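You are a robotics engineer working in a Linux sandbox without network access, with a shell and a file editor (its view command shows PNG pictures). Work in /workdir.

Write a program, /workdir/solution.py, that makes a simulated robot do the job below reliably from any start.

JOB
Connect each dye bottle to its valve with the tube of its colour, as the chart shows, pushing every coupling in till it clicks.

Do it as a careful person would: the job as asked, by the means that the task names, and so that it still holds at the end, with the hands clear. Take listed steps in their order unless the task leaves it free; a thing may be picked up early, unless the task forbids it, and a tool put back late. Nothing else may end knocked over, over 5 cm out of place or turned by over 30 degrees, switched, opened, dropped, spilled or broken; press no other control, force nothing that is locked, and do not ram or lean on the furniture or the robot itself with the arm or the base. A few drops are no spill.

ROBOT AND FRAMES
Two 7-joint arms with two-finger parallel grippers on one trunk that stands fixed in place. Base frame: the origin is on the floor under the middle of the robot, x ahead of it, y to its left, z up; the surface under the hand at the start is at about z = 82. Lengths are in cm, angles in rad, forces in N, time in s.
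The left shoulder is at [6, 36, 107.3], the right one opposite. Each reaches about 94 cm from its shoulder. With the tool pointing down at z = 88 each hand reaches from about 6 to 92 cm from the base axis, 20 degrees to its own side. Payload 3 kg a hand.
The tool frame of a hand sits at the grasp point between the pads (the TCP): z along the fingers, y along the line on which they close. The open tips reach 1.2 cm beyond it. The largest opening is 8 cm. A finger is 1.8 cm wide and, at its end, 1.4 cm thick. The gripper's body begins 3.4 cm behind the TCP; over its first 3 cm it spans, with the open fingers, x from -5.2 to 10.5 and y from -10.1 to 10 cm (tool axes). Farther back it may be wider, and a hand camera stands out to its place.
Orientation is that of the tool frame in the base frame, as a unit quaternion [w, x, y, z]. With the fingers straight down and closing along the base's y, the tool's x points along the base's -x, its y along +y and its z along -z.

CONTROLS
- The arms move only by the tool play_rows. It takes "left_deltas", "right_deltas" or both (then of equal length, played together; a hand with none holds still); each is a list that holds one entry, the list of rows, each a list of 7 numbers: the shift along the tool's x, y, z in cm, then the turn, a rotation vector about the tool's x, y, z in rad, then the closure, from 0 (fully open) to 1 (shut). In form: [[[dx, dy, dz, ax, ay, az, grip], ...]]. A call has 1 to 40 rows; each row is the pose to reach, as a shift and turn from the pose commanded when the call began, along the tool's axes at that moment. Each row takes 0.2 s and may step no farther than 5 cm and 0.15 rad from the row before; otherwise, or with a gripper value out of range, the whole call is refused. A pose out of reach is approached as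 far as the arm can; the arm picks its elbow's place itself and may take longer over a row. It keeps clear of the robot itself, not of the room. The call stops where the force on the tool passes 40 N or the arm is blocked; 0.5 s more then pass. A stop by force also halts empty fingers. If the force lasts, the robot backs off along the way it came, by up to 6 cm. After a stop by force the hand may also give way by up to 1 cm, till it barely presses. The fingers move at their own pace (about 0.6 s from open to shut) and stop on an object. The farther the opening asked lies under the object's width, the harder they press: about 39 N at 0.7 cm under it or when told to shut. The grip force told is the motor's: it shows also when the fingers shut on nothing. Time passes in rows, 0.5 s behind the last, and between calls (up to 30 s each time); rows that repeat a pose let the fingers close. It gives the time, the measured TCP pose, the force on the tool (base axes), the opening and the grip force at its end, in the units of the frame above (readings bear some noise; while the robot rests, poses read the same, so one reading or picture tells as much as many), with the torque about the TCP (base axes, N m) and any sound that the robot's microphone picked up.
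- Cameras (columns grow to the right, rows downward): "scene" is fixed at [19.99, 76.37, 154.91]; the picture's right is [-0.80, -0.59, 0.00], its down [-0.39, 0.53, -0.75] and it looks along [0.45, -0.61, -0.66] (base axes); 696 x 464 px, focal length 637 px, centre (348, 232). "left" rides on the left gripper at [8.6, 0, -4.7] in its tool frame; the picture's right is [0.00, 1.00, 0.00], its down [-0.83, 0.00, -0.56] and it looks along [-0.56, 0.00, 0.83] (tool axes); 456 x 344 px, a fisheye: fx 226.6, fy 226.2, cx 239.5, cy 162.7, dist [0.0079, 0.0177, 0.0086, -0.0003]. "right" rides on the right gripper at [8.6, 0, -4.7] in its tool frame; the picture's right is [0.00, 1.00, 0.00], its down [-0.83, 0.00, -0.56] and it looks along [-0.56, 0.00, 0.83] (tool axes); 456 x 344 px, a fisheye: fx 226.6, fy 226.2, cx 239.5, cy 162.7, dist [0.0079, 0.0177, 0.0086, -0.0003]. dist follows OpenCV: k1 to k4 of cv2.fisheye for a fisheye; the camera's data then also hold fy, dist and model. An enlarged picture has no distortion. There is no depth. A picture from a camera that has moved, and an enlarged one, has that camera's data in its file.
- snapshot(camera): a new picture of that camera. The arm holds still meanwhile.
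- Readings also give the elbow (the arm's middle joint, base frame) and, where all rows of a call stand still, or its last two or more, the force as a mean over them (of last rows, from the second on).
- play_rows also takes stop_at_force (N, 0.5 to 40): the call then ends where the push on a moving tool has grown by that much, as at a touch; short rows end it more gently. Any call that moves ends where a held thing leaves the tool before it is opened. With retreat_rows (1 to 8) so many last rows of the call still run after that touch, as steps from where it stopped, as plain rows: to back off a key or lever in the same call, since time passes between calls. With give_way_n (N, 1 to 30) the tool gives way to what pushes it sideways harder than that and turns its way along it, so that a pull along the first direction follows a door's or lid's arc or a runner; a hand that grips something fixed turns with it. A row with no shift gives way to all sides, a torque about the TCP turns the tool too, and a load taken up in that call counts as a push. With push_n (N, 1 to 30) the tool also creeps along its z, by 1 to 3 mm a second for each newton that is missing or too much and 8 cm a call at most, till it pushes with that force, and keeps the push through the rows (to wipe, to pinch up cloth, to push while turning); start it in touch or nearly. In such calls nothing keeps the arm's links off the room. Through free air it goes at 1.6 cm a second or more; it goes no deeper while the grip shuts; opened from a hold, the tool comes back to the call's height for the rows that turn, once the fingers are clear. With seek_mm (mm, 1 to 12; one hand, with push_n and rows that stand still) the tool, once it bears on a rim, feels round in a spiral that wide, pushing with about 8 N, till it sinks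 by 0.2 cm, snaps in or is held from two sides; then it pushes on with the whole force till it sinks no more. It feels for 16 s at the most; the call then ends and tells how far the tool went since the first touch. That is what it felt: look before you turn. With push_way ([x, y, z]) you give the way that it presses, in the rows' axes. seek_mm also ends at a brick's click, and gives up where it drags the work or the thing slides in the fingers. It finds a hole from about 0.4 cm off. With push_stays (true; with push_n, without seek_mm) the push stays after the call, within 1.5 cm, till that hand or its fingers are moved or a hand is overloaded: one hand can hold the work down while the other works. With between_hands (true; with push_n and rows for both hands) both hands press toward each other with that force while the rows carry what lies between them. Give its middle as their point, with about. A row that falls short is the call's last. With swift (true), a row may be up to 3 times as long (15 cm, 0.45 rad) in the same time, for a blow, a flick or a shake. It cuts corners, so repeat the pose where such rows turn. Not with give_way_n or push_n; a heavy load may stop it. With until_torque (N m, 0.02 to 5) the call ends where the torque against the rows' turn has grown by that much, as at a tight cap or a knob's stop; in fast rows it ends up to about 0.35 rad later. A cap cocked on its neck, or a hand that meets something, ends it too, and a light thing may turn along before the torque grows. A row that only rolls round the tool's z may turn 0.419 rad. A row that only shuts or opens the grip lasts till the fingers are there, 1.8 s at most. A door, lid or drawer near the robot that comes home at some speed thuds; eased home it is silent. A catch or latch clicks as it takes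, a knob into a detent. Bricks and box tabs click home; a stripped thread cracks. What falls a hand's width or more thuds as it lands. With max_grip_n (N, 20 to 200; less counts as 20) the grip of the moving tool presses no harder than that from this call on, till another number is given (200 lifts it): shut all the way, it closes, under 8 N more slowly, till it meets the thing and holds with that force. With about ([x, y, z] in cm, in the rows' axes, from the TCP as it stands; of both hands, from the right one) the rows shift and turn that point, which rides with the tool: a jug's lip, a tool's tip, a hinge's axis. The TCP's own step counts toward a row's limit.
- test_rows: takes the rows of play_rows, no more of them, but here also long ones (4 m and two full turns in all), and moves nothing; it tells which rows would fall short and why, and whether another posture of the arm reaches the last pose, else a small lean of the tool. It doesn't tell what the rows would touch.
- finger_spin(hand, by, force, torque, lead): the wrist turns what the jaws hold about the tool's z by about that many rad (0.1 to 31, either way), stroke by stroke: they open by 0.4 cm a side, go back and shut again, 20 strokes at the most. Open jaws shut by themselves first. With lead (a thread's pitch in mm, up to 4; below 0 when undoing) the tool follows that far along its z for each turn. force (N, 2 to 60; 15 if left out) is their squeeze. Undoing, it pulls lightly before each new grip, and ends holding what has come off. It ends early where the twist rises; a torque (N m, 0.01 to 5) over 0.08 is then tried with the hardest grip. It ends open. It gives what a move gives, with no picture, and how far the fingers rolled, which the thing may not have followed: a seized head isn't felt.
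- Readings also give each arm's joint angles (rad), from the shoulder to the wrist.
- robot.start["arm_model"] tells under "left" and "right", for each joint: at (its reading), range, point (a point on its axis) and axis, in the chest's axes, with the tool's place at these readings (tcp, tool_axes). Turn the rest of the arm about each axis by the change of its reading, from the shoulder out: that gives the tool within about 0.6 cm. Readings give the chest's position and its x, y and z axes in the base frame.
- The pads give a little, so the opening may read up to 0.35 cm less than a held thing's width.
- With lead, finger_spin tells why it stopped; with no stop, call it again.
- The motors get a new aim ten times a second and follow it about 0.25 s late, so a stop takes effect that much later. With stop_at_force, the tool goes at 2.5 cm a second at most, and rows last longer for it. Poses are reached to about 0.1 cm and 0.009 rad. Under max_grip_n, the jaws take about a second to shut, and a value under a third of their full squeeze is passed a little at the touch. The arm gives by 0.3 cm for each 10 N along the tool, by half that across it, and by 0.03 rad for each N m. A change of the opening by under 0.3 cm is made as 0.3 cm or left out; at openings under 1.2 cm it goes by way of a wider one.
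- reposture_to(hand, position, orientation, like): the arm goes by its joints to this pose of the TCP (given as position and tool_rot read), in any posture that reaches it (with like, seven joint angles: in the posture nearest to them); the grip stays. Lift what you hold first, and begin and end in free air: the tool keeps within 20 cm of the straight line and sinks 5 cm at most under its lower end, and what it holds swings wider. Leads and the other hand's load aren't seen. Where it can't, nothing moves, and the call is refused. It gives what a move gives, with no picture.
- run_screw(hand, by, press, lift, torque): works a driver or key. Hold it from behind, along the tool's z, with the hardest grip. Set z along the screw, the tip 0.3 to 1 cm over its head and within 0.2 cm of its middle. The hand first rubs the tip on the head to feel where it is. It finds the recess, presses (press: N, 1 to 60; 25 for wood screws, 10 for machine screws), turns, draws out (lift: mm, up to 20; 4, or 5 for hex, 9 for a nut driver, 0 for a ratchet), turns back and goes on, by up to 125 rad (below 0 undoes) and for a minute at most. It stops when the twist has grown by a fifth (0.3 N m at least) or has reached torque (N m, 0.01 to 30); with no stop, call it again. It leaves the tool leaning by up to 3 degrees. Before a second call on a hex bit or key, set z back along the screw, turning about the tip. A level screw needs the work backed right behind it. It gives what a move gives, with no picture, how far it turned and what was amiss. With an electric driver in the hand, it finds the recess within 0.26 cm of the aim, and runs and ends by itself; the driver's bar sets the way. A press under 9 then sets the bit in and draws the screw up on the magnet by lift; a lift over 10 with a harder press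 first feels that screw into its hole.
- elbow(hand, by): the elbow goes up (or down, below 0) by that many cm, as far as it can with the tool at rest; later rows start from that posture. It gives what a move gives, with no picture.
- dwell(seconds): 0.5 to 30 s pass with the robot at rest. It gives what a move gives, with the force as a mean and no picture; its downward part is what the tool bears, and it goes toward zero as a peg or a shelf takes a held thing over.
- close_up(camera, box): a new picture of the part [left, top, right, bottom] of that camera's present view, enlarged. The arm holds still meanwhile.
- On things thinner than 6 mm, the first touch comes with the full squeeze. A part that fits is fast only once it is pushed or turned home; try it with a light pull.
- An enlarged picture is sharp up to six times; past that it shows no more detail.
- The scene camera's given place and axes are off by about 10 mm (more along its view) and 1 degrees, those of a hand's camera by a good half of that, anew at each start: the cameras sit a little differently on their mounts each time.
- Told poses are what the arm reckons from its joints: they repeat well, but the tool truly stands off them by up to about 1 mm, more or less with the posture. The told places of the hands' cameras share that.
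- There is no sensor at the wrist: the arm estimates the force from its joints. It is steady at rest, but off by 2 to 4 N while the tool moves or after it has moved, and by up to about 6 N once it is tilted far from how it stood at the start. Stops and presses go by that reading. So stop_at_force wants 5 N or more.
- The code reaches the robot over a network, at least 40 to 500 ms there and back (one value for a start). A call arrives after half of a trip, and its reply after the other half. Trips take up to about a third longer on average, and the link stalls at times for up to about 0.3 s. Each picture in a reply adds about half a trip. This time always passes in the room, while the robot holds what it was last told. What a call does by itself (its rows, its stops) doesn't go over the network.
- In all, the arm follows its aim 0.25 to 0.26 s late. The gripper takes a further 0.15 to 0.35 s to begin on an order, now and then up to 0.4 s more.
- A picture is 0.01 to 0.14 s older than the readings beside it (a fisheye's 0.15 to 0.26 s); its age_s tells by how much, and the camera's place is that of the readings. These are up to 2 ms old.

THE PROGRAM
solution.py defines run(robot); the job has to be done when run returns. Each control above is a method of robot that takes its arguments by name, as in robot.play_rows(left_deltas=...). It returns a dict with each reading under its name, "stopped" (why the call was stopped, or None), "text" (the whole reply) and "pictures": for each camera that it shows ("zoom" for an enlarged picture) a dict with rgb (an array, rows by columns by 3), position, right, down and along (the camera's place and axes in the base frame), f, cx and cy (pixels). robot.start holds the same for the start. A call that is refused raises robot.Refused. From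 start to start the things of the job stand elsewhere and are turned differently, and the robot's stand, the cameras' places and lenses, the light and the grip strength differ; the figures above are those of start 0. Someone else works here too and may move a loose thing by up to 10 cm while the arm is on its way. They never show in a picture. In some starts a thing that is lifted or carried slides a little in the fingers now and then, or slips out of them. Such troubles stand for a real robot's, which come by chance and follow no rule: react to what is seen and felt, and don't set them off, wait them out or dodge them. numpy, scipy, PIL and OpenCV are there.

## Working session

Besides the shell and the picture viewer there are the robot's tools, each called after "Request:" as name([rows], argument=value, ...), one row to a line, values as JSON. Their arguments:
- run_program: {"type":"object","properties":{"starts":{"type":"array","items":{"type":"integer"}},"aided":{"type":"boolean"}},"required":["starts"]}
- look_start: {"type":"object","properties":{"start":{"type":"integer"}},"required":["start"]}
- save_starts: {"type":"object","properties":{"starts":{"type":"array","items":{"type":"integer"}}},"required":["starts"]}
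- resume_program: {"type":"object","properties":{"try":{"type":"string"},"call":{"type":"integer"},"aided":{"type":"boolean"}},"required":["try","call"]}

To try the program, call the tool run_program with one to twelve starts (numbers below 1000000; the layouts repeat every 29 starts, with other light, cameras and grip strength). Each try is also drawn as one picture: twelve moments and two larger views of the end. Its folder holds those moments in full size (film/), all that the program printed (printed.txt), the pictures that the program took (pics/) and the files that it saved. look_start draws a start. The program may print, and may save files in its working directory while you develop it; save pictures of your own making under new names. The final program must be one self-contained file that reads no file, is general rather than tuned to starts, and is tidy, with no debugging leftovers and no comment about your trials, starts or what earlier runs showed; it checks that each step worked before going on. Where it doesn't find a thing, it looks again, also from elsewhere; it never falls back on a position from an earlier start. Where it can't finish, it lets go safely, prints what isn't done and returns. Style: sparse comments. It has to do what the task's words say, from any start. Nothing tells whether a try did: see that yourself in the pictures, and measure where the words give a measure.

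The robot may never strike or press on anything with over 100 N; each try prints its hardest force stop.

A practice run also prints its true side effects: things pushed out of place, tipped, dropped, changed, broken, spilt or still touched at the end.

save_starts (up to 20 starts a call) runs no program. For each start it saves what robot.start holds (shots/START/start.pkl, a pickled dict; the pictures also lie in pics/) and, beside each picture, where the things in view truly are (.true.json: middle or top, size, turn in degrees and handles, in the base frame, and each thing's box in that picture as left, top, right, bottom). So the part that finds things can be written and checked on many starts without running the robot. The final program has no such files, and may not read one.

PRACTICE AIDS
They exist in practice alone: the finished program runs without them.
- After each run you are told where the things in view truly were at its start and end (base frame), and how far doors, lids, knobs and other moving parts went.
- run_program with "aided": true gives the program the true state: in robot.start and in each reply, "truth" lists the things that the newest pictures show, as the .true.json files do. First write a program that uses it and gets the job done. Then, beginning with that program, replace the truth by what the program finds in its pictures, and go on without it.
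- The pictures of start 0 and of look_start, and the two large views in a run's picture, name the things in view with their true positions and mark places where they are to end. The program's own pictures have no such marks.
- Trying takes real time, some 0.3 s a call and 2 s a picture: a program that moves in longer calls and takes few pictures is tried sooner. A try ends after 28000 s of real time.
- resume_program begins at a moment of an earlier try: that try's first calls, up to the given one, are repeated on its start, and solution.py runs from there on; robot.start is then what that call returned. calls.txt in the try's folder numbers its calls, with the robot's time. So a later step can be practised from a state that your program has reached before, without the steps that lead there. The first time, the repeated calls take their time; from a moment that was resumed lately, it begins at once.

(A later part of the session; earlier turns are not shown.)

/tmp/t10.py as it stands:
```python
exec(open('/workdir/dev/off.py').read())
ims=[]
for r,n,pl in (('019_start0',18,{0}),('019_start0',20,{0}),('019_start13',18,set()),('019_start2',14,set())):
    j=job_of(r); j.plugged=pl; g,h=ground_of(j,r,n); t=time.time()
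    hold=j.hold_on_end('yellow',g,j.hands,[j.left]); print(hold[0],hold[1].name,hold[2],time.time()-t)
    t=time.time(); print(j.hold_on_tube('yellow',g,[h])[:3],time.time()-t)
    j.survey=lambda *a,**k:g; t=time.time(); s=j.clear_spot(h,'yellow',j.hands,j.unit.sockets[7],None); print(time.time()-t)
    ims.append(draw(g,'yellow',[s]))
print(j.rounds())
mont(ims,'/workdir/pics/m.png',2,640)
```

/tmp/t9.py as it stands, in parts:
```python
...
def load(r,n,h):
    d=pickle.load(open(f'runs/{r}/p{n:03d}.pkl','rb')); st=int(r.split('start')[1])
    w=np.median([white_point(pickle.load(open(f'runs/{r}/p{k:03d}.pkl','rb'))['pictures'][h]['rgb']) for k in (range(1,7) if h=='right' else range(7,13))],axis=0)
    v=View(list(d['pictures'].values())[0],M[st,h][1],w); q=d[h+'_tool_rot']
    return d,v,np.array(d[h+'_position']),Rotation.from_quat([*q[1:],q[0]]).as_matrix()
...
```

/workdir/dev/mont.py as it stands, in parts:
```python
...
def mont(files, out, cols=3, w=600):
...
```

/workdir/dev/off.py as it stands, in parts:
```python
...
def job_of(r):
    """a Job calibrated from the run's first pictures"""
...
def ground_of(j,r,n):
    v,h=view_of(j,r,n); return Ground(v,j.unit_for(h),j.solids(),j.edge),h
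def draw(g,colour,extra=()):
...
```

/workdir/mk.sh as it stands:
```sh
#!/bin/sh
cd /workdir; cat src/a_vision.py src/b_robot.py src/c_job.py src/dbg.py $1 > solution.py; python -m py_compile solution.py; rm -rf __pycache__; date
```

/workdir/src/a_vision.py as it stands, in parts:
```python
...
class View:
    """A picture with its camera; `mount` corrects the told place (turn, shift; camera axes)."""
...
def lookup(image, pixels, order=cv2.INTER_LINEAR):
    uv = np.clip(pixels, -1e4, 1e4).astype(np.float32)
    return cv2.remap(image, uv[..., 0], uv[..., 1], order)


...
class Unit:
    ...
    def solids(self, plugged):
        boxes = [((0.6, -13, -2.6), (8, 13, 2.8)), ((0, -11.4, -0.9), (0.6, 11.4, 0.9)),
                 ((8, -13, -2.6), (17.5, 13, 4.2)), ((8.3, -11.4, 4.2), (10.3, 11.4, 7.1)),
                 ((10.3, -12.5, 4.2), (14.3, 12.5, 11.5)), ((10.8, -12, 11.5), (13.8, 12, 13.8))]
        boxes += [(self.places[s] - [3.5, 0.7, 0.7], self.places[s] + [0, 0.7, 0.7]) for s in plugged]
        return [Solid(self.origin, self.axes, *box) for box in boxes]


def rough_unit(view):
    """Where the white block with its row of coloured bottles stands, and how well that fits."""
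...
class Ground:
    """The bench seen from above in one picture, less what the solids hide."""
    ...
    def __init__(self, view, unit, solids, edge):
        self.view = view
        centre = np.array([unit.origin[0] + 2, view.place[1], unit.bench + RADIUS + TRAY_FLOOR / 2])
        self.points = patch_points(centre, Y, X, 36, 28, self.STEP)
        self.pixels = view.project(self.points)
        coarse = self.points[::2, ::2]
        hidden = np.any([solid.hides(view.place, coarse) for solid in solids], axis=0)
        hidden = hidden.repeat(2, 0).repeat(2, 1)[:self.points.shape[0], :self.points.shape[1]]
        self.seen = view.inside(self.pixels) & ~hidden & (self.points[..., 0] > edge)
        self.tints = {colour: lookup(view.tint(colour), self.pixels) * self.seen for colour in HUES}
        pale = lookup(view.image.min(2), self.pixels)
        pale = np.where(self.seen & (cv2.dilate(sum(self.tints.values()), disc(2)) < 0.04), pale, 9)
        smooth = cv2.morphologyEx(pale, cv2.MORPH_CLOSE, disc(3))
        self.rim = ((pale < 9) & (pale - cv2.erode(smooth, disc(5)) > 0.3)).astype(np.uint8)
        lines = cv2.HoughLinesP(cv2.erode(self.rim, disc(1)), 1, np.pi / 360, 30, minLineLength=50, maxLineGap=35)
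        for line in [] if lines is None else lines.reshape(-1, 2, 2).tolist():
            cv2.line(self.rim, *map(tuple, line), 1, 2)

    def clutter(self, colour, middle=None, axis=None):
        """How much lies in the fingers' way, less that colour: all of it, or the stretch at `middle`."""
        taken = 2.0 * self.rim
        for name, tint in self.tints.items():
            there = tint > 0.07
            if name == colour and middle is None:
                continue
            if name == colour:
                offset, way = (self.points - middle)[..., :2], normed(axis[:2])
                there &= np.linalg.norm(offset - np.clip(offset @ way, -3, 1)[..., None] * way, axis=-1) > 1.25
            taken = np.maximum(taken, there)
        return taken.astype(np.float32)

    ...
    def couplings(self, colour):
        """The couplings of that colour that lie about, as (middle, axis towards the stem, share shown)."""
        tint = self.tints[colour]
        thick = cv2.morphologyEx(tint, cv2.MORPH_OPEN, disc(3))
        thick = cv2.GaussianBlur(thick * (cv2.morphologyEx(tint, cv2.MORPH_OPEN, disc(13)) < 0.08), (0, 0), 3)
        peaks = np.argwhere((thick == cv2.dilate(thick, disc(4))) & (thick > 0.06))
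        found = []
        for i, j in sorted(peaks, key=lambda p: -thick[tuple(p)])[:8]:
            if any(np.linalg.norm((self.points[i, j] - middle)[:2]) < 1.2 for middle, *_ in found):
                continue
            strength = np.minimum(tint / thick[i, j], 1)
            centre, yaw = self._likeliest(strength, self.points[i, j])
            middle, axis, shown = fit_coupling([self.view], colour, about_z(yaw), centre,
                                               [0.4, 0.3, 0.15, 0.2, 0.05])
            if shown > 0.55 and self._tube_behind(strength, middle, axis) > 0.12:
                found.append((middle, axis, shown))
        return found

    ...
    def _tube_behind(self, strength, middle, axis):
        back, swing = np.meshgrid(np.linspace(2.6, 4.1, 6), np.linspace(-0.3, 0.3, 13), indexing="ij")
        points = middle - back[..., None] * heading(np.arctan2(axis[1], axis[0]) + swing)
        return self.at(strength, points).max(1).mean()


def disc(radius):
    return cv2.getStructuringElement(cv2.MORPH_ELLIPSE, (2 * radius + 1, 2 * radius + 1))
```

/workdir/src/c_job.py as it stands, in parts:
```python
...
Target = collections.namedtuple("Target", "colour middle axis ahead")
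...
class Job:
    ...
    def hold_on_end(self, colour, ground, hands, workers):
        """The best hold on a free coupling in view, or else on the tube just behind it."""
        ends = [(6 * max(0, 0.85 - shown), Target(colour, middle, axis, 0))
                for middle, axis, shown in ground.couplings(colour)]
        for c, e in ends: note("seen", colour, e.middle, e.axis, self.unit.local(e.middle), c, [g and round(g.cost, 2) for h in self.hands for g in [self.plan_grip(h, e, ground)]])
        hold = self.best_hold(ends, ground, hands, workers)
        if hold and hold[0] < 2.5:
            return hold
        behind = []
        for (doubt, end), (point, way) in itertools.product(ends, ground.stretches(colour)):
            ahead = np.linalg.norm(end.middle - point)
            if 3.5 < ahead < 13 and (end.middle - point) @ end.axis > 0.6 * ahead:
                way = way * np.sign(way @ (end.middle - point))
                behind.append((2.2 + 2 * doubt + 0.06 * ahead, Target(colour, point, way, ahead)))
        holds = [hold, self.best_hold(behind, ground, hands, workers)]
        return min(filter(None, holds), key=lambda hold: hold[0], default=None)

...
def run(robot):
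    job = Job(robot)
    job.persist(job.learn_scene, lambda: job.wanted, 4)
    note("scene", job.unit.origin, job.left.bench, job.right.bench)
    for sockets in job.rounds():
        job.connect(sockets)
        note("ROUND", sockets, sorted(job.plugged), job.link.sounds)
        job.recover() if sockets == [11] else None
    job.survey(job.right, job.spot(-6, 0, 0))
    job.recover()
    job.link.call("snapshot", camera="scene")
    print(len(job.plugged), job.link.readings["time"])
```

View /workdir/pics/m.png

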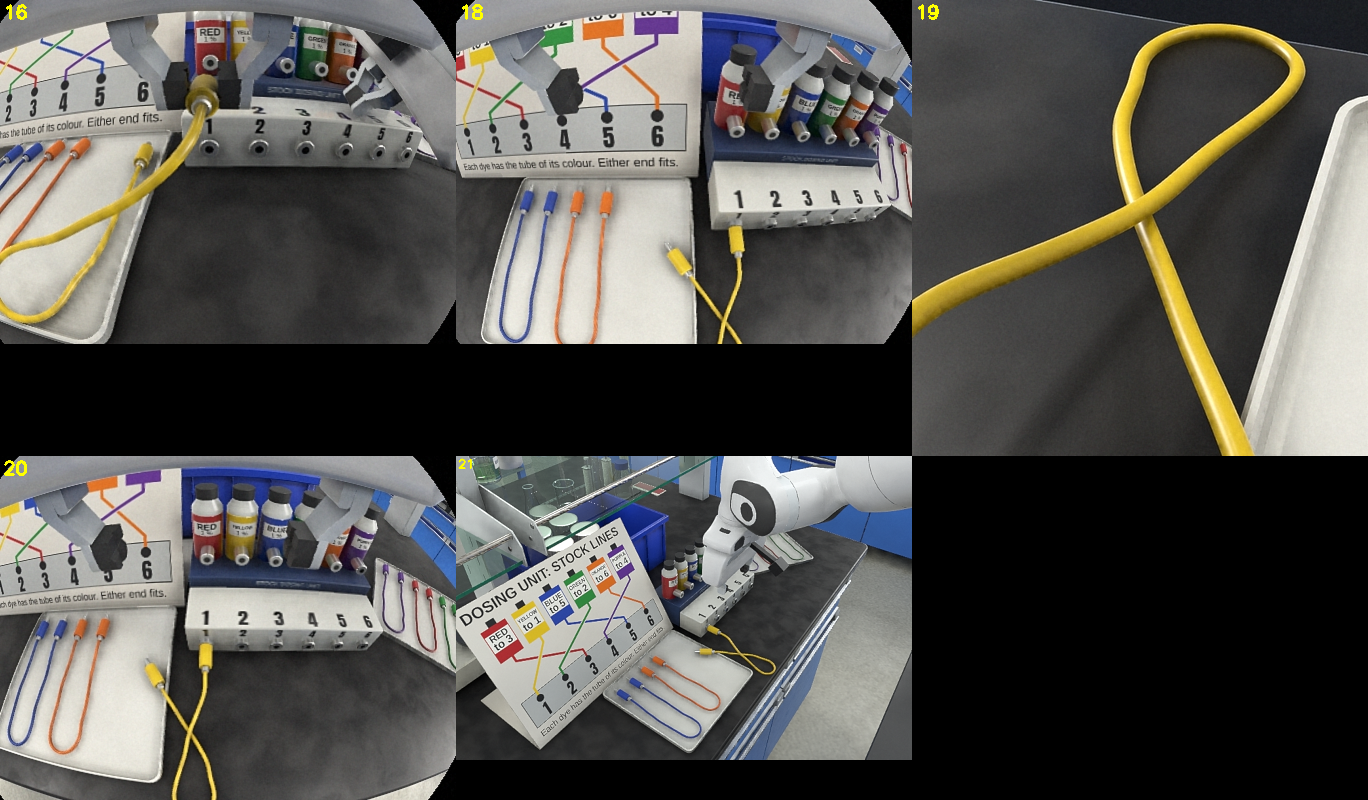

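```bash
cd /workdir && sed -i "s/print(j.hold_on_tube('yellow',g,\[h\])\[:3\],time.time()-t)/print(len(g.stretches('yellow')),(j.hold_on_tube('yellow',g,[h]) or ())[:3],time.time()-t)/" /tmp/t10.py && python /tmp/t10.py
```

```text
seen yellow [56.34 18.7  83.07] [ 0.84  0.55 -0.02] [-2.79 16.72 -1.49] 0 [np.float64(1.16), np.float64(1.16)]
1.16227556478872 left Target(colour='yellow', middle=array([56.34, 18.7 , 83.07]), axis=array([ 0.84,  0.55, -0.02]), ahead=0) 0.2864513397216797
5 () 0.13773894309997559
spot [-6.  -2.5 -0.9] 0.3075652328933862
0.1505138874053955
seen yellow [56.35 18.77 83.01] [0.83 0.56 0.01] [-2.79 16.79 -1.55] 0 [np.float64(4.07), np.float64(4.07)]
seen yellow [49.56 14.14 82.89] [0.98 0.18 0.02] [-9.6  12.2  -1.67] 0.47915088831632 [np.float64(0.23), np.float64(0.23)]
0.7105571478530632 left Target(colour='yellow', middle=array([49.56, 14.14, 82.89]), axis=array([0.98, 0.18, 0.02]), ahead=0) 0.3750123977661133
11 (np.float64(-1.1633974860431036), <__main__.Hand object at 0x7f1b76d56710>, Target(colour='yellow', middle=array([44.25, 11.73, 82.46]), axis=array([0.98, 0.17, 0.  ]), ahead=8)) 0.3124532699584961
spot [-6.  -2.5 -0.9] 0.3034092189426807
0.1576685905456543
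seen yellow [50.22 27.51 83.2 ] [0.94 0.35 0.  ] [ 1.14 20.67 -1.51] 0 [np.float64(0.82), np.float64(0.82)]
seen yellow [51.71 21.08 83.15] [ 0.99 -0.12  0.01] [ 2.62 14.24 -1.56] 0 [None, None]
0.8247671064654035 left Target(colour='yellow', middle=array([50.22, 27.51, 83.2 ]), axis=array([0.94, 0.35, 0.  ]), ahead=0) 0.36435985565185547
9 (np.float64(0.0), <__main__.Hand object at 0x7f1b9134df30>, Target(colour='yellow', middle=array([43.67, 20.08, 82.61]), axis=array([0.94, 0.34, 0.  ]), ahead=8)) 0.35105156898498535
spot [-6.   3.5 -0.9] 0.2817006143244791
0.15559601783752441
seen yellow [66.71 13.15 83.17] [ 1.   -0.07 -0.01] [ 1.2  21.81 -1.46] 0 [np.float64(0.1), np.float64(0.1)]
seen yellow [66.5   9.2  83.13] [ 0.99 -0.11 -0.01] [ 0.95 17.87 -1.5 ] 0 [np.float64(4.79), np.float64(4.79)]
0.09913834604241831 left Target(colour='yellow', middle=array([66.71, 13.15, 83.17]), axis=array([ 1.  , -0.07, -0.01]), ahead=0) 0.30464649200439453
5 (np.float64(0.0), <__main__.Hand object at 0x7f1b76d49040>, Target(colour='yellow', middle=array([61.8 , 13.62, 82.53]), axis=array([ 0.98, -0.17, -0.  ]), ahead=8)) 0.177748441696167
spot [-6.  -2.5 -0.9] 0.3451121879424243
0.10044312477111816
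[[3], [1, 9], [0, 7], [2, 6], [4, 8], [5, 10], [11]]
```

View /workdir/pics/m.png

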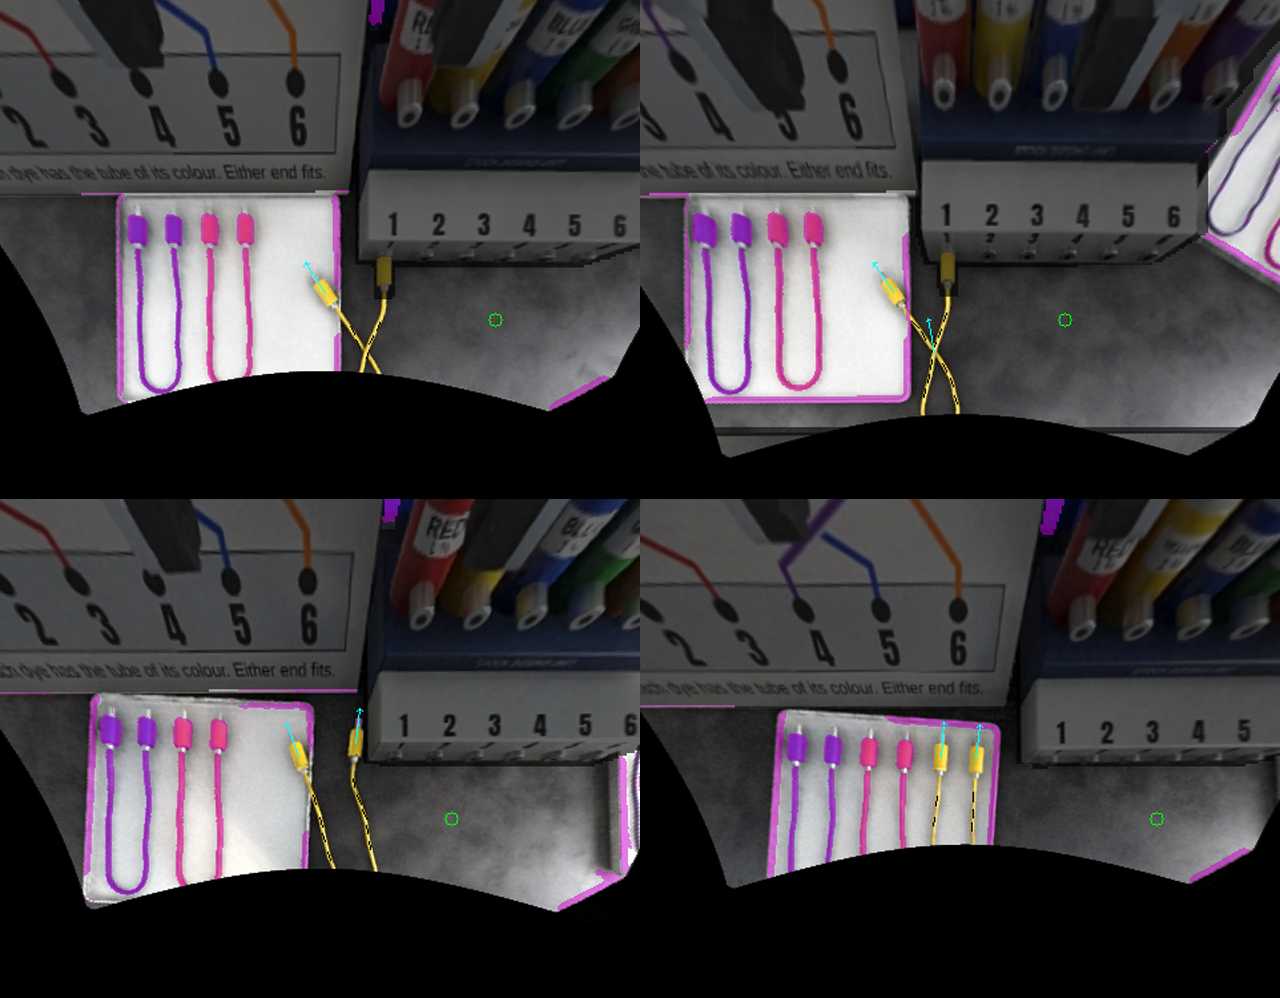

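```bash
cd /workdir && python - <<'E'
s=open('src/a_vision.py').read()
a=s.index("        pale = lookup(view.image.min(2), self.pixels)"); b=s.index("    def clutter(")
s=s[:a]+'''        self.rim = self._rims()

    def _rims(self):
        """The trays' rims: long straight edges between pale and dark, carried on under what lies across."""
        grey = np.log(lookup(self.view.image.max(2), self.pixels) + 0.1)
        plain = cv2.erode((self.seen & (sum(self.tints.values()) < 0.12) & (grey > -2.1)).astype(np.uint8), disc(1))
        smooth = cv2.medianBlur(grey, 5)
        darkest = cv2.erode(np.where(plain, smooth, 9).astype(np.float32), disc(4))
        edge = (plain * (smooth - darkest > 0.45)).astype(np.uint8)
        lines = cv2.HoughLinesP(edge, 1, np.pi / 360, 45, minLineLength=50, maxLineGap=35)
        rim = np.zeros_like(edge)
        for line in [] if lines is None else lines.reshape(-1, 2, 2).tolist():
            cv2.line(rim, *map(tuple, line), 1, 2)
        return rim | edge

'''+s[b:]
s=s.replace('''            if shown > 0.55 and self._tube_behind(strength, middle, axis) > 0.12:
                found.append((middle, axis, shown))''','''            behind, before = (self._tube_behind(strength, middle, way) for way in (axis, -axis))
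            if shown > 0.55 and behind > 0.12:
                found.append((middle, axis, 6 * max(0, 0.9 - shown) + 1.5 * (before > 0.5 * behind)))''')
s=s.replace("axis towards the stem, share shown)","axis towards the stem, doubt)")
open('src/a_vision.py','w').write(s)
s=open('src/c_job.py').read()
s=s.replace('''        ends = [(6 * max(0, 0.85 - shown), Target(colour, middle, axis, 0))
                for middle, axis, shown in ground.couplings(colour)]''','''        ends = [(doubt, Target(colour, middle, axis, 0)) for middle, axis, doubt in ground.couplings(colour)]''')
s=s.replace("[g and round(g.cost, 2)","[g and round(float(g.cost), 2)")
open('src/c_job.py','w').write(s)
E
cat > /tmp/t11.py <<'E'
exec(open('/workdir/dev/off.py').read())
ims=[]
for r,n,pl in (('019_start0',18,{0}),('019_start0',20,{0}),('019_start13',18,set()),('019_start2',14,set())):
    j=job_of(r); j.plugged=pl; g,h=ground_of(j,r,n)
    hold=j.hold_on_end('yellow',g,j.hands,[j.left]); ims.append(draw(g,'yellow')[120:330])
for s in range(0,29,2):
    d=pickle.load(open(f'/workdir/shots/{s}/start.pkl','rb')); u=rough_unit(View(d['pictures']['right']))[0]
    v=View(d['pictures']['left' if s%4 else 'right']); g=Ground(v,u,u.solids([]),u.origin[0]-18); g.couplings=g.stretches=lambda c:[]
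    ims.append(draw(g,'yellow')[60:270])
mont(ims,'/workdir/pics/m.png',3,480)
E
python /tmp/t11.py; cat dev/mont.py
```

```text
seen yellow [56.34 18.7  83.07] [ 0.84  0.55 -0.02] [-2.79 16.72 -1.49] 0.0 [8.32, 8.32]
seen yellow [56.35 18.77 83.01] [0.83 0.56 0.01] [-2.79 16.79 -1.55] 0.0 [7.43, 7.43]
seen yellow [49.56 14.14 82.89] [0.98 0.18 0.02] [-9.6  12.2  -1.67] 2.2791508883163205 [0.79, 0.79]
seen yellow [50.22 27.51 83.2 ] [0.94 0.35 0.  ] [ 1.14 20.67 -1.51] 0.0 [8.14, 8.14]
seen yellow [51.71 21.08 83.15] [ 0.99 -0.12  0.01] [ 2.62 14.24 -1.56] 0.0 [None, None]
seen yellow [66.71 13.15 83.17] [ 1.   -0.07 -0.01] [ 1.2  21.81 -1.46] 0.0 [0.1, 0.1]
seen yellow [66.5   9.2  83.13] [ 0.99 -0.11 -0.01] [ 0.95 17.87 -1.5 ] 0.0 [5.18, 5.18]
import sys, numpy as np, cv2
def mont(files, out, cols=3, w=600):
    ims=[]
    for f in files:
        im=cv2.imread(f) if isinstance(f,str) else f
        s=w/im.shape[1]; im=cv2.resize(im,None,fx=s,fy=s,interpolation=cv2.INTER_CUBIC)
        if isinstance(f,str): cv2.putText(im,f.split('/')[-1][:-4],(3,14),0,.5,(0,255,255),1)
        ims.append(im)
    rows=[]
    for i in range(0,len(ims),cols):
        r=ims[i:i+cols]; H=max(x.shape[0] for x in r)
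        r=[np.pad(x,((0,H-x.shape[0]),(0,max(0,w-x.shape[1])),(0,0)))[:,:w] for x in r]
        while len(r)<cols: r.append(r[0]*0)
        rows.append(np.hstack(r))
    cv2.imwrite(out,np.vstack(rows))
if __name__=='__main__':
    mont(sys.argv[4:],sys.argv[1],int(sys.argv[2]),int(sys.argv[3]))
```

View /workdir/pics/m.png

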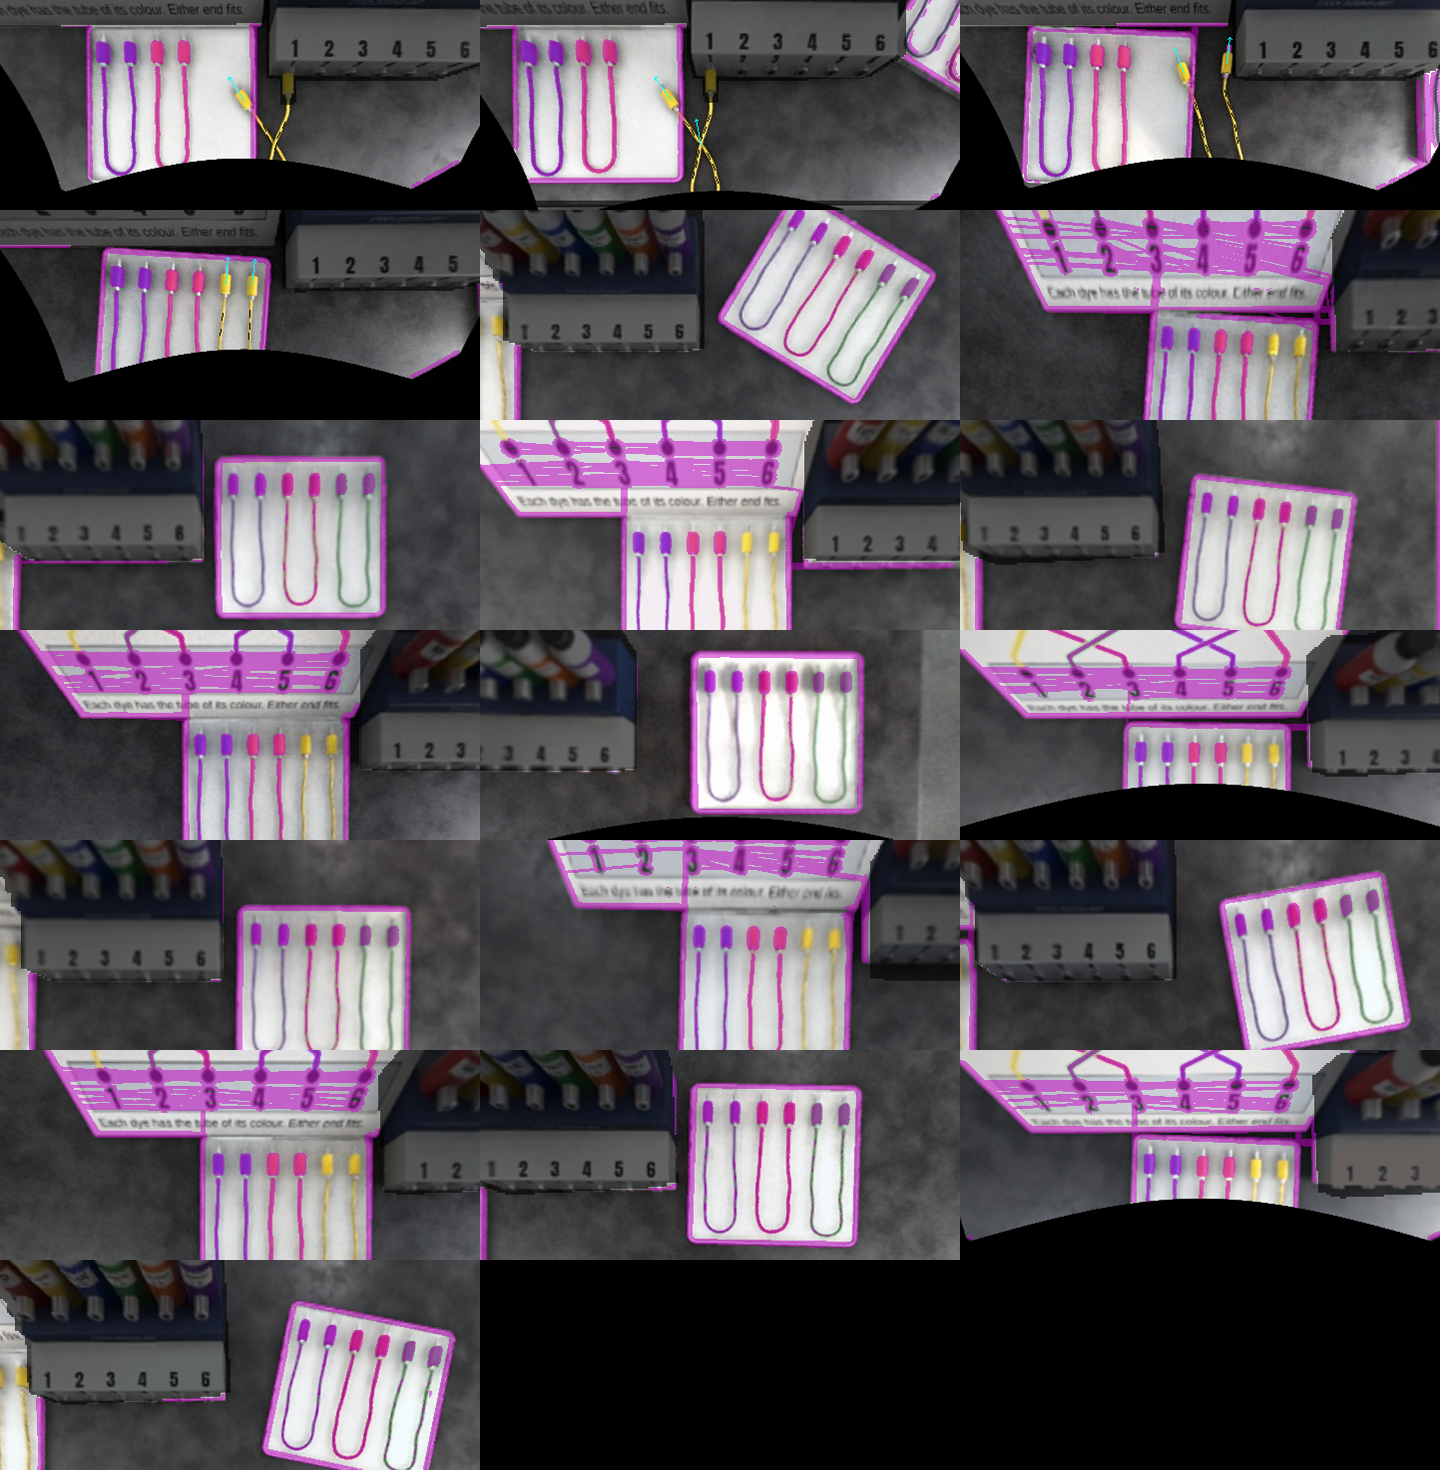

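```bash
cd /workdir && sed -i 's/for sockets in job.rounds():/for sockets in job.rounds()[:LIMIT]:/' src/c_job.py && cat >> src/dbg.py <<'E'
LIMIT, MAXT = 9, 99
_note = note
TROUBLES = []
def note(tag, *things):
    _note(tag, *things)
    if tag == "TROUBLE":
        TROUBLES.append(things)
        if len(TROUBLES) > MAXT:
            raise RuntimeError("too many troubles")
E
echo "LIMIT, MAXT = 3, 5" > src/x3.py; ./mk.sh src/x3.py
```

```text
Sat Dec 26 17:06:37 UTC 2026
```

Request:
run_program(starts=[0,2,13,18,24,27], aided=true)

```text
start 0: the program ran to its end; ended at 552 s after 302 calls; force stops 2, the hardest at 40 N; side effects: none; picture: runs/020_start0/film.png
truly, at the start (base frame, cm): red tube middle [65.5, -28.7, 82.8]; red coupling middle [75.4, -32.5, 83.2], turned -122.0 degrees; red coupling middle [73.4, -35.9, 83.2], turned -122.0 degrees; yellow tube middle [53.1, 21.4, 82.8]; yellow coupling middle [63.6, 23.5, 83.2], turned -90.0 degrees; yellow coupling middle [63.6, 19.5, 83.2], turned -90.0 degrees; blue tube middle [53.1, 37.5, 82.8]; blue coupling middle [63.6, 39.5, 83.2], turned -90.0 degrees; blue coupling middle [63.6, 35.5, 83.2], turned -90.0 degrees; green tube middle [61.3, -35.5, 82.8]; green coupling middle [71.3, -39.3, 83.2], turned -122.0 degrees; green coupling middle [69.2, -42.7, 83.2], turned -122.0 degrees; orange tube middle [53.1, 29.4, 82.8]; orange coupling middle [63.6, 31.5, 83.2], turned -90.0 degrees; orange coupling middle [63.6, 27.5, 83.2], turned -90.0 degrees; purple tube middle [69.6, -21.9, 82.8]
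truly, at the end (base frame, cm): red tube middle [65.6, -28.6, 82.8]; red coupling middle [75.6, -32.3, 83.2], turned -122.0 degrees; red coupling middle [73.5, -35.8, 83.2], turned -122.0 degrees; yellow tube middle [58.4, 8.7, 89.6]; yellow coupling middle [59.4, 12.9, 84.6], turned -93.0 degrees; yellow coupling middle [67.4, 8.2, 90.8], turned -93.0 degrees; blue tube middle [53.1, 37.5, 82.8]; blue coupling middle [63.6, 39.5, 83.2], turned -90.0 degrees; blue coupling middle [63.6, 35.5, 83.2], turned -90.0 degrees; green tube middle [61.1, 9.3, 88.0]; green coupling middle [67.0, -0.1, 90.8], turned -93.0 degrees; green coupling middle [59.1, 8.7, 84.6], turned 89.0 degrees; orange tube middle [53.2, 29.6, 82.8]; orange coupling middle [63.6, 31.5, 83.2], turned -90.0 degrees; orange coupling middle [63.7, 27.7, 83.2], turned -89.0 degrees; purple tube middle [48.1, 0.8, 82.8]
Trying again: the yellow coupling is not as it seemed
Trying again: the yellow coupling is not as it seemed
Trying again: the yellow coupling doesn't click home
5 552.2

start 2: the program crashed; ended at 761 s after 378 calls; force stops 4, the hardest at 40 N; side effects: du base is still touched; du green tube a is still touched; picture: runs/020_start2/film.png
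truly, at the start (base frame, cm): red tube middle [61.1, -38.6, 82.8]; red coupling middle [71.5, -36.0, 83.2], turned -87.0 degrees; red coupling middle [71.6, -40.0, 83.2], turned -87.0 degrees; yellow tube middle [56.5, 11.9, 82.8]; yellow coupling middle [67.1, 13.2, 83.2], turned -94.0 degrees; yellow coupling middle [66.8, 9.2, 83.2], turned -94.0 degrees; blue tube middle [57.5, 27.9, 82.8]; blue coupling middle [68.1, 29.2, 83.2], turned -94.0 degrees; blue coupling middle [67.9, 25.2, 83.2], turned -94.0 degrees; green tube middle [61.5, -46.6, 82.8]; green coupling middle [71.8, -44.0, 83.2], turned -87.0 degrees; green coupling middle [72.0, -48.0, 83.2], turned -87.0 degrees; orange tube middle [57.0, 19.9, 82.8]; orange coupling middle [67.6, 21.2, 83.2], turned -94.0 degrees; orange coupling middle [67.3, 17.2, 83.2], turned -94.0 degrees; purple tube middle [60.7, -30.6, 82.8]
truly, at the end (base frame, cm): red tube middle [62.4, -40.4, 82.8]; red coupling middle [71.9, -36.3, 83.2], turned -79.0 degrees; red coupling middle [72.9, -39.0, 83.2], turned -73.0 degrees; yellow tube middle [56.5, 11.9, 82.8]; yellow coupling middle [67.1, 13.2, 83.2], turned -94.0 degrees; yellow coupling middle [66.8, 9.2, 83.2], turned -94.0 degrees; blue tube middle [57.5, 27.9, 82.8]; blue coupling middle [68.1, 29.2, 83.2], turned -94.0 degrees; blue coupling middle [67.9, 25.2, 83.2], turned -94.0 degrees; green tube middle [66.1, -13.7, 85.2]; green coupling middle [79.1, -12.0, 90.8], turned 105.0 degrees; green coupling middle [59.2, -0.9, 82.7], turned -158.0 degrees; orange tube middle [57.0, 19.9, 82.8]; orange coupling middle [67.6, 21.2, 83.2], turned -94.0 degrees; orange coupling middle [67.3, 17.2, 83.2], turned -94.0 degrees; purple tube middle [65.8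, -18.2, 82.7]
Trying again: the unit is not where it was
Trying again: the purple coupling doesn't click home
Trying again: the right hand was stopped: stopped in row 3 (left hand): the force on the tool passed its limit at 40 N (the readings are from after the stop); the commanded pose is now the measured one
Trying again: the unit is not where it was
Trying again: the green coupling doesn't click home
Trying again: the green coupling doesn't click home
Traceback (most recent call last):
  File "solution.py", line 1054, in persist
    step()
    ~~~~^^
  File "solution.py", line 1080, in <lambda>
    self.persist(lambda: self.advance(todo()), lambda: not todo(), 5 + 3 * len(sockets))
                         ~~~~~~~~~~~~^^^^^^^^
  File "solution.py", line 1026, in advance
    self.plug(hand, socket)
    ~~~~~~~~~^^^^^^^^^^^^^^
  File "solution.py", line 993, in plug
    raise Trouble(f"the {self.wanted[socket]} coupling doesn't click home")
<run_path>.Trouble: the green coupling doesn't click home

During handling of the above exception, another exception occurred:

Traceback (most recent call last):
  File "solution.py", line 1088, in run
    job.connect(sockets)
    ~~~~~~~~~~~^^^^^^^^^
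  File "solution.py", line 1080, in connect
    self.persist(lambda: self.advance(todo()), lambda: not todo(), 5 + 3 * len(sockets))
    ~~~~~~~~~~~~^^^^^^^^^^^^^^^^^^^^^^^^^^^^^^^^^^^^^^^^^^^^^^^^^^^^^^^^^^^^^^^^^^^^^^^^
  File "solution.py", line 1057, in persist
    note("TROUBLE", str(trouble), ends(self))
    ~~~~^^^^^^^^^^^^^^^^^^^^^^^^^^^^^^^^^^^^^
  File "solution.py", line 1142, in note
    raise RuntimeError("too many troubles")
RuntimeError: too many troubles

start 13: the program crashed; ended at 189 s after 114 calls; force stops 0; side effects: none; picture: runs/020_start13/film.png
truly, at the start (base frame, cm): red tube middle [45.7, -21.1, 82.8]; red coupling middle [56.1, -18.8, 83.2], turned -89.0 degrees; red coupling middle [56.2, -22.8, 83.2], turned -89.0 degrees; yellow tube middle [41.9, 31.0, 82.8]; yellow coupling middle [52.5, 32.6, 83.2], turned -93.0 degrees; yellow coupling middle [52.3, 28.6, 83.2], turned -93.0 degrees; blue tube middle [42.7, 47.0, 82.8]; blue coupling middle [53.3, 48.5, 83.2], turned -93.0 degrees; blue coupling middle [53.1, 44.5, 83.2], turned -93.0 degrees; green tube middle [45.8, -29.0, 82.8]; green coupling middle [56.3, -26.8, 83.2], turned -89.0 degrees; green coupling middle [56.3, -30.8, 83.2], turned -89.0 degrees; orange tube middle [42.3, 39.0, 82.8]; orange coupling middle [52.9, 40.5, 83.2], turned -93.0 degrees; orange coupling middle [52.7, 36.6, 83.2], turned -93.0 degrees; purple tube middle [45.5, -13.1, 82.8]
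truly, at the end (base frame, cm): red tube middle [45.8, -21.9, 82.8]; red coupling middle [56.1, -18.8, 83.2], turned -84.0 degrees; red coupling middle [56.2, -22.8, 83.2], turned -85.0 degrees; yellow tube middle [41.9, 31.0, 82.8]; yellow coupling middle [52.5, 32.6, 83.2], turned -93.0 degrees; yellow coupling middle [52.3, 28.6, 83.2], turned -93.0 degrees; blue tube middle [42.7, 47.0, 82.8]; blue coupling middle [53.3, 48.5, 83.2], turned -93.0 degrees; blue coupling middle [53.1, 44.5, 83.2], turned -93.0 degrees; green tube middle [47.7, -11.9, 83.2]; green coupling middle [52.2, -28.7, 83.3], turned -164.0 degrees; green coupling middle [36.4, 1.2, 82.8], turned 39.0 degrees; orange tube middle [42.3, 39.0, 82.8]; orange coupling middle [52.9, 40.5, 83.2], turned -93.0 degrees; orange coupling middle [52.7, 36.6, 83.2], turned -93.0 degrees; purple tube middle [39.6, -1.5, 82.8]
Trying again: the left hand can't reach [44.7 13.1 93.7]
Trying again: the right hand can't reach [ 34. -46. 108.]
Trying again: the right hand can't reach [ 34. -46. 108.]
Trying again: the right hand can't reach [ 34. -46. 108.]
Trying again: the right hand can't reach [ 34. -46. 108.]
Trying again: the right hand can't reach [ 34. -46. 108.]
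Traceback (most recent call last):
  File "solution.py", line 1054, in persist
    step()
    ~~~~^^
  File "solution.py", line 1080, in <lambda>
    self.persist(lambda: self.advance(todo()), lambda: not todo(), 5 + 3 * len(sockets))
                         ~~~~~~~~~~~~^^^^^^^^
  File "solution.py", line 1004, in advance
    hand, target, ground = self.choose_hold(colour, workers)
                           ~~~~~~~~~~~~~~~~^^^^^^^^^^^^^^^^^
  File "solution.py", line 844, in choose_hold
    ground = self.survey(hand, place)
  File "solution.py", line 761, in survey
    self.rest(self.other(hand))
    ~~~~~~~~~^^^^^^^^^^^^^^^^^^
  File "solution.py", line 686, in rest
    self.travel(hand, home, (0, LEAN, 0), height=15)
    ~~~~~~~~~~~^^^^^^^^^^^^^^^^^^^^^^^^^^^^^^^^^^^^^
  File "solution.py", line 681, in travel
    hand.go(position, angles, **options)
    ~~~~~~~^^^^^^^^^^^^^^^^^^^^^^^^^^^^^
  File "solution.py", line 596, in go
    raise Trouble(f"the {self.name} hand can't reach {np.round(position, 1)}")
<run_path>.Trouble: the right hand can't reach [ 34. -46. 108.]

During handling of the above exception, another exception occurred:

Traceback (most recent call last):
  File "solution.py", line 1088, in run
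    job.connect(sockets)
    ~~~~~~~~~~~^^^^^^^^^
  File "solution.py", line 1080, in connect
    self.persist(lambda: self.advance(todo()), lambda: not todo(), 5 + 3 * len(sockets))
    ~~~~~~~~~~~~^^^^^^^^^^^^^^^^^^^^^^^^^^^^^^^^^^^^^^^^^^^^^^^^^^^^^^^^^^^^^^^^^^^^^^^^
  File "solution.py", line 1057, in persist
    note("TROUBLE", str(trouble), ends(self))
    ~~~~^^^^^^^^^^^^^^^^^^^^^^^^^^^^^^^^^^^^^
  File "solution.py", line 1142, in note
    raise RuntimeError("too many troubles")
RuntimeError: too many troubles

start 18: the program crashed; ended at 412 s after 183 calls; force stops 0; side effects: none; picture: runs/020_start18/film.png
truly, at the start (base frame, cm): red tube middle [75.6, -48.6, 82.8]; red coupling middle [85.3, -44.2, 83.2], turned -77.0 degrees; red coupling middle [86.2, -48.1, 83.2], turned -77.0 degrees; yellow tube middle [62.5, 6.6, 82.8]; yellow coupling middle [73.0, 8.5, 83.2], turned -91.0 degrees; yellow coupling middle [72.9, 4.5, 83.2], turned -91.0 degrees; blue tube middle [62.7, 22.6, 82.8]; blue coupling middle [73.2, 24.5, 83.2], turned -91.0 degrees; blue coupling middle [73.1, 20.5, 83.2], turned -91.0 degrees; green tube middle [77.4, -56.4, 82.8]; green coupling middle [87.2, -52.0, 83.2], turned -77.0 degrees; green coupling middle [88.1, -55.9, 83.2], turned -77.0 degrees; orange tube middle [62.6, 14.6, 82.8]; orange coupling middle [73.1, 16.5, 83.2], turned -91.0 degrees; orange coupling middle [73.0, 12.5, 83.2], turned -91.0 degrees; purple tube middle [73.8, -40.9, 82.8]
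truly, at the end (base frame, cm): red tube middle [75.6, -48.6, 82.8]; red coupling middle [85.3, -44.3, 83.2], turned -77.0 degrees; red coupling middle [86.3, -48.1, 83.2], turned -77.0 degrees; yellow tube middle [62.5, 6.6, 82.8]; yellow coupling middle [73.0, 8.5, 83.2], turned -91.0 degrees; yellow coupling middle [72.9, 4.5, 83.2], turned -91.0 degrees; blue tube middle [62.7, 22.6, 82.8]; blue coupling middle [73.2, 24.5, 83.2], turned -91.0 degrees; blue coupling middle [73.1, 20.5, 83.2], turned -91.0 degrees; green tube middle [65.0, -13.9, 86.8]; green coupling middle [76.6, -15.1, 90.8], turned -90.0 degrees; green coupling middle [67.2, -3.2, 82.7], turned -7.0 degrees; orange tube middle [62.6, 14.6, 82.8]; orange coupling middle [73.1, 16.5, 83.2], turned -91.0 degrees; orange coupling middle [73.0, 12.5, 83.2], turned -91.0 degrees; purple tube middle [58.0, -14.4, 82.7]
Trying again: the left hand was stopped: stopped in row 3 (left hand): the held thing left the tool; the commanded pose is now the measured one
Trying again: the green tube is not in the fingers as it should be
Trying again: the green coupling is not as it seemed
Trying again: the green coupling is not as it seemed
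Trying again: the green coupling is not as it seemed
Trying again: the green coupling is not as it seemed
Traceback (most recent call last):
  File "solution.py", line 1054, in persist
    step()
    ~~~~^^
  File "solution.py", line 1080, in <lambda>
    self.persist(lambda: self.advance(todo()), lambda: not todo(), 5 + 3 * len(sockets))
                         ~~~~~~~~~~~~^^^^^^^^
  File "solution.py", line 1028, in advance
    self.take(hand, target, ground)
    ~~~~~~~~~^^^^^^^^^^^^^^^^^^^^^^
  File "solution.py", line 893, in take
    raise Trouble(f"the {colour} coupling is not as it seemed")
<run_path>.Trouble: the green coupling is not as it seemed

During handling of the above exception, another exception occurred:

Traceback (most recent call last):
  File "solution.py", line 1088, in run
    job.connect(sockets)
    ~~~~~~~~~~~^^^^^^^^^
  File "solution.py", line 1080, in connect
    self.persist(lambda: self.advance(todo()), lambda: not todo(), 5 + 3 * len(sockets))
    ~~~~~~~~~~~~^^^^^^^^^^^^^^^^^^^^^^^^^^^^^^^^^^^^^^^^^^^^^^^^^^^^^^^^^^^^^^^^^^^^^^^^
  File "solution.py", line 1057, in persist
    note("TROUBLE", str(trouble), ends(self))
    ~~~~^^^^^^^^^^^^^^^^^^^^^^^^^^^^^^^^^^^^^
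  File "solution.py", line 1142, in note
    raise RuntimeError("too many troubles")
RuntimeError: too many troubles

start 24: the program crashed; ended at 370 s after 206 calls; force stops 3, the hardest at 51 N; side effects: du base was pushed out of place; picture: runs/020_start24/film.png
truly, at the start (base frame, cm): red tube middle [55.7, -35.4, 82.8]; red coupling middle [66.2, -33.6, 83.2], turned -91.0 degrees; red coupling middle [66.1, -37.6, 83.2], turned -91.0 degrees; yellow tube middle [47.0, 12.7, 82.8]; yellow coupling middle [57.5, 14.6, 83.2], turned -91.0 degrees; yellow coupling middle [57.4, 10.6, 83.2], turned -91.0 degrees; blue tube middle [47.1, 28.7, 82.8]; blue coupling middle [57.7, 30.6, 83.2], turned -91.0 degrees; blue coupling middle [57.6, 26.6, 83.2], turned -91.0 degrees; green tube middle [55.5, -43.4, 82.8]; green coupling middle [66.1, -41.6, 83.2], turned -91.0 degrees; green coupling middle [66.0, -45.6, 83.2], turned -91.0 degrees; orange tube middle [47.1, 20.7, 82.8]; orange coupling middle [57.6, 22.6, 83.2], turned -91.0 degrees; orange coupling middle [57.5, 18.6, 83.2], turned -91.0 degrees; purple tube middle [55.9, -27.5, 82.8]
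truly, at the end (base frame, cm): red tube middle [55.8, -36.3, 82.8]; red coupling middle [66.2, -33.6, 83.2], turned -86.0 degrees; red coupling middle [66.2, -37.6, 83.2], turned -88.0 degrees; yellow tube middle [46.8, 37.3, 82.8]; yellow coupling middle [56.6, 33.6, 83.2], turned -120.0 degrees; yellow coupling middle [55.9, 32.2, 83.2], turned -110.0 degrees; blue tube middle [51.4, 51.1, 82.8]; blue coupling middle [60.2, 45.1, 83.2], turned -137.0 degrees; blue coupling middle [56.9, 41.7, 83.2], turned -139.0 degrees; green tube middle [44.5, 39.1, 86.2]; green coupling middle [39.8, 27.5, 90.5], turned 154.0 degrees; orange tube middle [49.1, 43.6, 82.8]; orange coupling middle [57.3, 37.0, 83.2], turned -139.0 degrees; orange coupling middle [56.0, 35.7, 83.2], turned -129.0 degrees; purple tube middle [45.2, 44.6, 85.4]; purple coupling middle [34.3, 41.9, 82.5], turned 127.0 degrees
fingers as it should be
Trying again: the green coupling is not as it seemed
Trying again: the green tube is not in the fingers as it should be
Trying again: the left hand was stopped: stopped in row 12 (left hand): the force on the tool passed its limit at 51 N (the readings are from after the stop); the commanded pose is now the measured one
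Trying again: the left hand was stopped: stopped in row 14 (left hand): the force on the tool passed its limit at 40 N (the readings are from after the stop); the commanded pose is now the measured one
Traceback (most recent call last):
  File "solution.py", line 1054, in persist
    step()
    ~~~~^^
  File "solution.py", line 1080, in <lambda>
    self.persist(lambda: self.advance(todo()), lambda: not todo(), 5 + 3 * len(sockets))
                         ~~~~~~~~~~~~^^^^^^^^
  File "solution.py", line 1011, in advance
    self.take(hand, target, ground)
    ~~~~~~~~~^^^^^^^^^^^^^^^^^^^^^^
  File "solution.py", line 885, in take
    self.travel(hand, grip.position + 7 * Z, grip.angles, height=CARRY, settle=2, opening=5)
    ~~~~~~~~~~~^^^^^^^^^^^^^^^^^^^^^^^^^^^^^^^^^^^^^^^^^^^^^^^^^^^^^^^^^^^^^^^^^^^^^^^^^^^^^
  File "solution.py", line 680, in travel
    hand.go(b, angles, step=step, within=4)
    ~~~~~~~^^^^^^^^^^^^^^^^^^^^^^^^^^^^^^^^
  File "solution.py", line 593, in go
    raise Trouble(f"the {self.name} hand was stopped: {stopped}")
<run_path>.Trouble: the left hand was stopped: stopped in row 14 (left hand): the force on the tool passed its limit at 40 N (the readings are from after the stop); the commanded pose is now the measured one

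During handling of the above exception, another exception occurred:

Traceback (most recent call last):
  File "solution.py", line 1088, in run
    job.connect(sockets)
    ~~~~~~~~~~~^^^^^^^^^
  File "solution.py", line 1080, in connect
    self.persist(lambda: self.advance(todo()), lambda: not todo(), 5 + 3 * len(sockets))
    ~~~~~~~~~~~~^^^^^^^^^^^^^^^^^^^^^^^^^^^^^^^^^^^^^^^^^^^^^^^^^^^^^^^^^^^^^^^^^^^^^^^^
  File "solution.py", line 1057, in persist
    note("TROUBLE", str(trouble), ends(self))
    ~~~~^^^^^^^^^^^^^^^^^^^^^^^^^^^^^^^^^^^^^
  File "solution.py", line 1142, in note
    raise RuntimeError("too many troubles")
RuntimeError: too many troubles

start 27: the program crashed; ended at 388 s after 208 calls; force stops 0; side effects: du purple tube a is still touched; picture: runs/020_start27/film.png
truly, at the start (base frame, cm): red tube middle [71.5, -33.9, 82.8]; red coupling middle [82.0, -32.1, 83.2], turned -92.0 degrees; red coupling middle [81.9, -36.1, 83.2], turned -92.0 degrees; yellow tube middle [61.6, 17.4, 82.8]; yellow coupling middle [72.1, 19.2, 83.2], turned -91.0 degrees; yellow coupling middle [72.0, 15.2, 83.2], turned -91.0 degrees; blue tube middle [61.9, 33.5, 82.8]; blue coupling middle [72.4, 35.2, 83.2], turned -91.0 degrees; blue coupling middle [72.4, 31.2, 83.2], turned -91.0 degrees; green tube middle [71.2, -41.9, 82.8]; green coupling middle [81.8, -40.1, 83.2], turned -92.0 degrees; green coupling middle [81.7, -44.1, 83.2], turned -92.0 degrees; orange tube middle [61.8, 25.4, 82.8]; orange coupling middle [72.3, 27.2, 83.2], turned -91.0 degrees; orange coupling middle [72.2, 23.2, 83.2], turned -91.0 degrees; purple tube middle [71.7, -25.9, 82.8]
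truly, at the end (base frame, cm): red tube middle [71.4, -34.0, 82.8]; red coupling middle [81.9, -32.2, 83.2], turned -92.0 degrees; red coupling middle [81.8, -36.2, 83.2], turned -91.0 degrees; yellow tube middle [61.6, 17.4, 82.8]; yellow coupling middle [72.1, 19.2, 83.2], turned -91.0 degrees; yellow coupling middle [72.0, 15.2, 83.2], turned -91.0 degrees; blue tube middle [61.9, 33.5, 82.8]; blue coupling middle [72.4, 35.2, 83.2], turned -91.0 degrees; blue coupling middle [72.4, 31.2, 83.2], turned -91.0 degrees; green tube middle [71.2, -42.0, 82.8]; green coupling middle [81.7, -40.2, 83.2], turned -92.0 degrees; green coupling middle [81.6, -44.2, 83.2], turned -92.0 degrees; orange tube middle [61.8, 25.4, 82.8]; orange coupling middle [72.3, 27.2, 83.2], turned -91.0 degrees; orange coupling middle [72.2, 23.2, 83.2], turned -91.0 degrees; purple tube middle [54.1, -3.8, 86.6]
Trying again: the unit is not where it was
Trying again: the unit is not where it was
Trying again: the unit is not where it was
Trying again: the unit is not where it was
Trying again: the unit is not where it was
Trying again: the unit is not where it was
Traceback (most recent call last):
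  File "solution.py", line 1054, in persist
    step()
    ~~~~^^
  File "solution.py", line 1080, in <lambda>
    self.persist(lambda: self.advance(todo()), lambda: not todo(), 5 + 3 * len(sockets))
                         ~~~~~~~~~~~~^^^^^^^^
  File "solution.py", line 1026, in advance
    self.plug(hand, socket)
    ~~~~~~~~~^^^^^^^^^^^^^^
  File "solution.py", line 983, in plug
    self.track_unit(hand)
    ~~~~~~~~~~~~~~~^^^^^^
  File "solution.py", line 750, in track_unit
    raise Trouble("the unit is not where it was")
<run_path>.Trouble: the unit is not where it was

During handling of the above exception, another exception occurred:

Traceback (most recent call last):
  File "solution.py", line 1088, in run
    job.connect(sockets)
    ~~~~~~~~~~~^^^^^^^^^
  File "solution.py", line 1080, in connect
    self.persist(lambda: self.advance(todo()), lambda: not todo(), 5 + 3 * len(sockets))
    ~~~~~~~~~~~~^^^^^^^^^^^^^^^^^^^^^^^^^^^^^^^^^^^^^^^^^^^^^^^^^^^^^^^^^^^^^^^^^^^^^^^^
  File "solution.py", line 1057, in persist
    note("TROUBLE", str(trouble), ends(self))
    ~~~~^^^^^^^^^^^^^^^^^^^^^^^^^^^^^^^^^^^^^
  File "solution.py", line 1142, in note
    raise RuntimeError("too many troubles")
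RuntimeError: too many troubles
```

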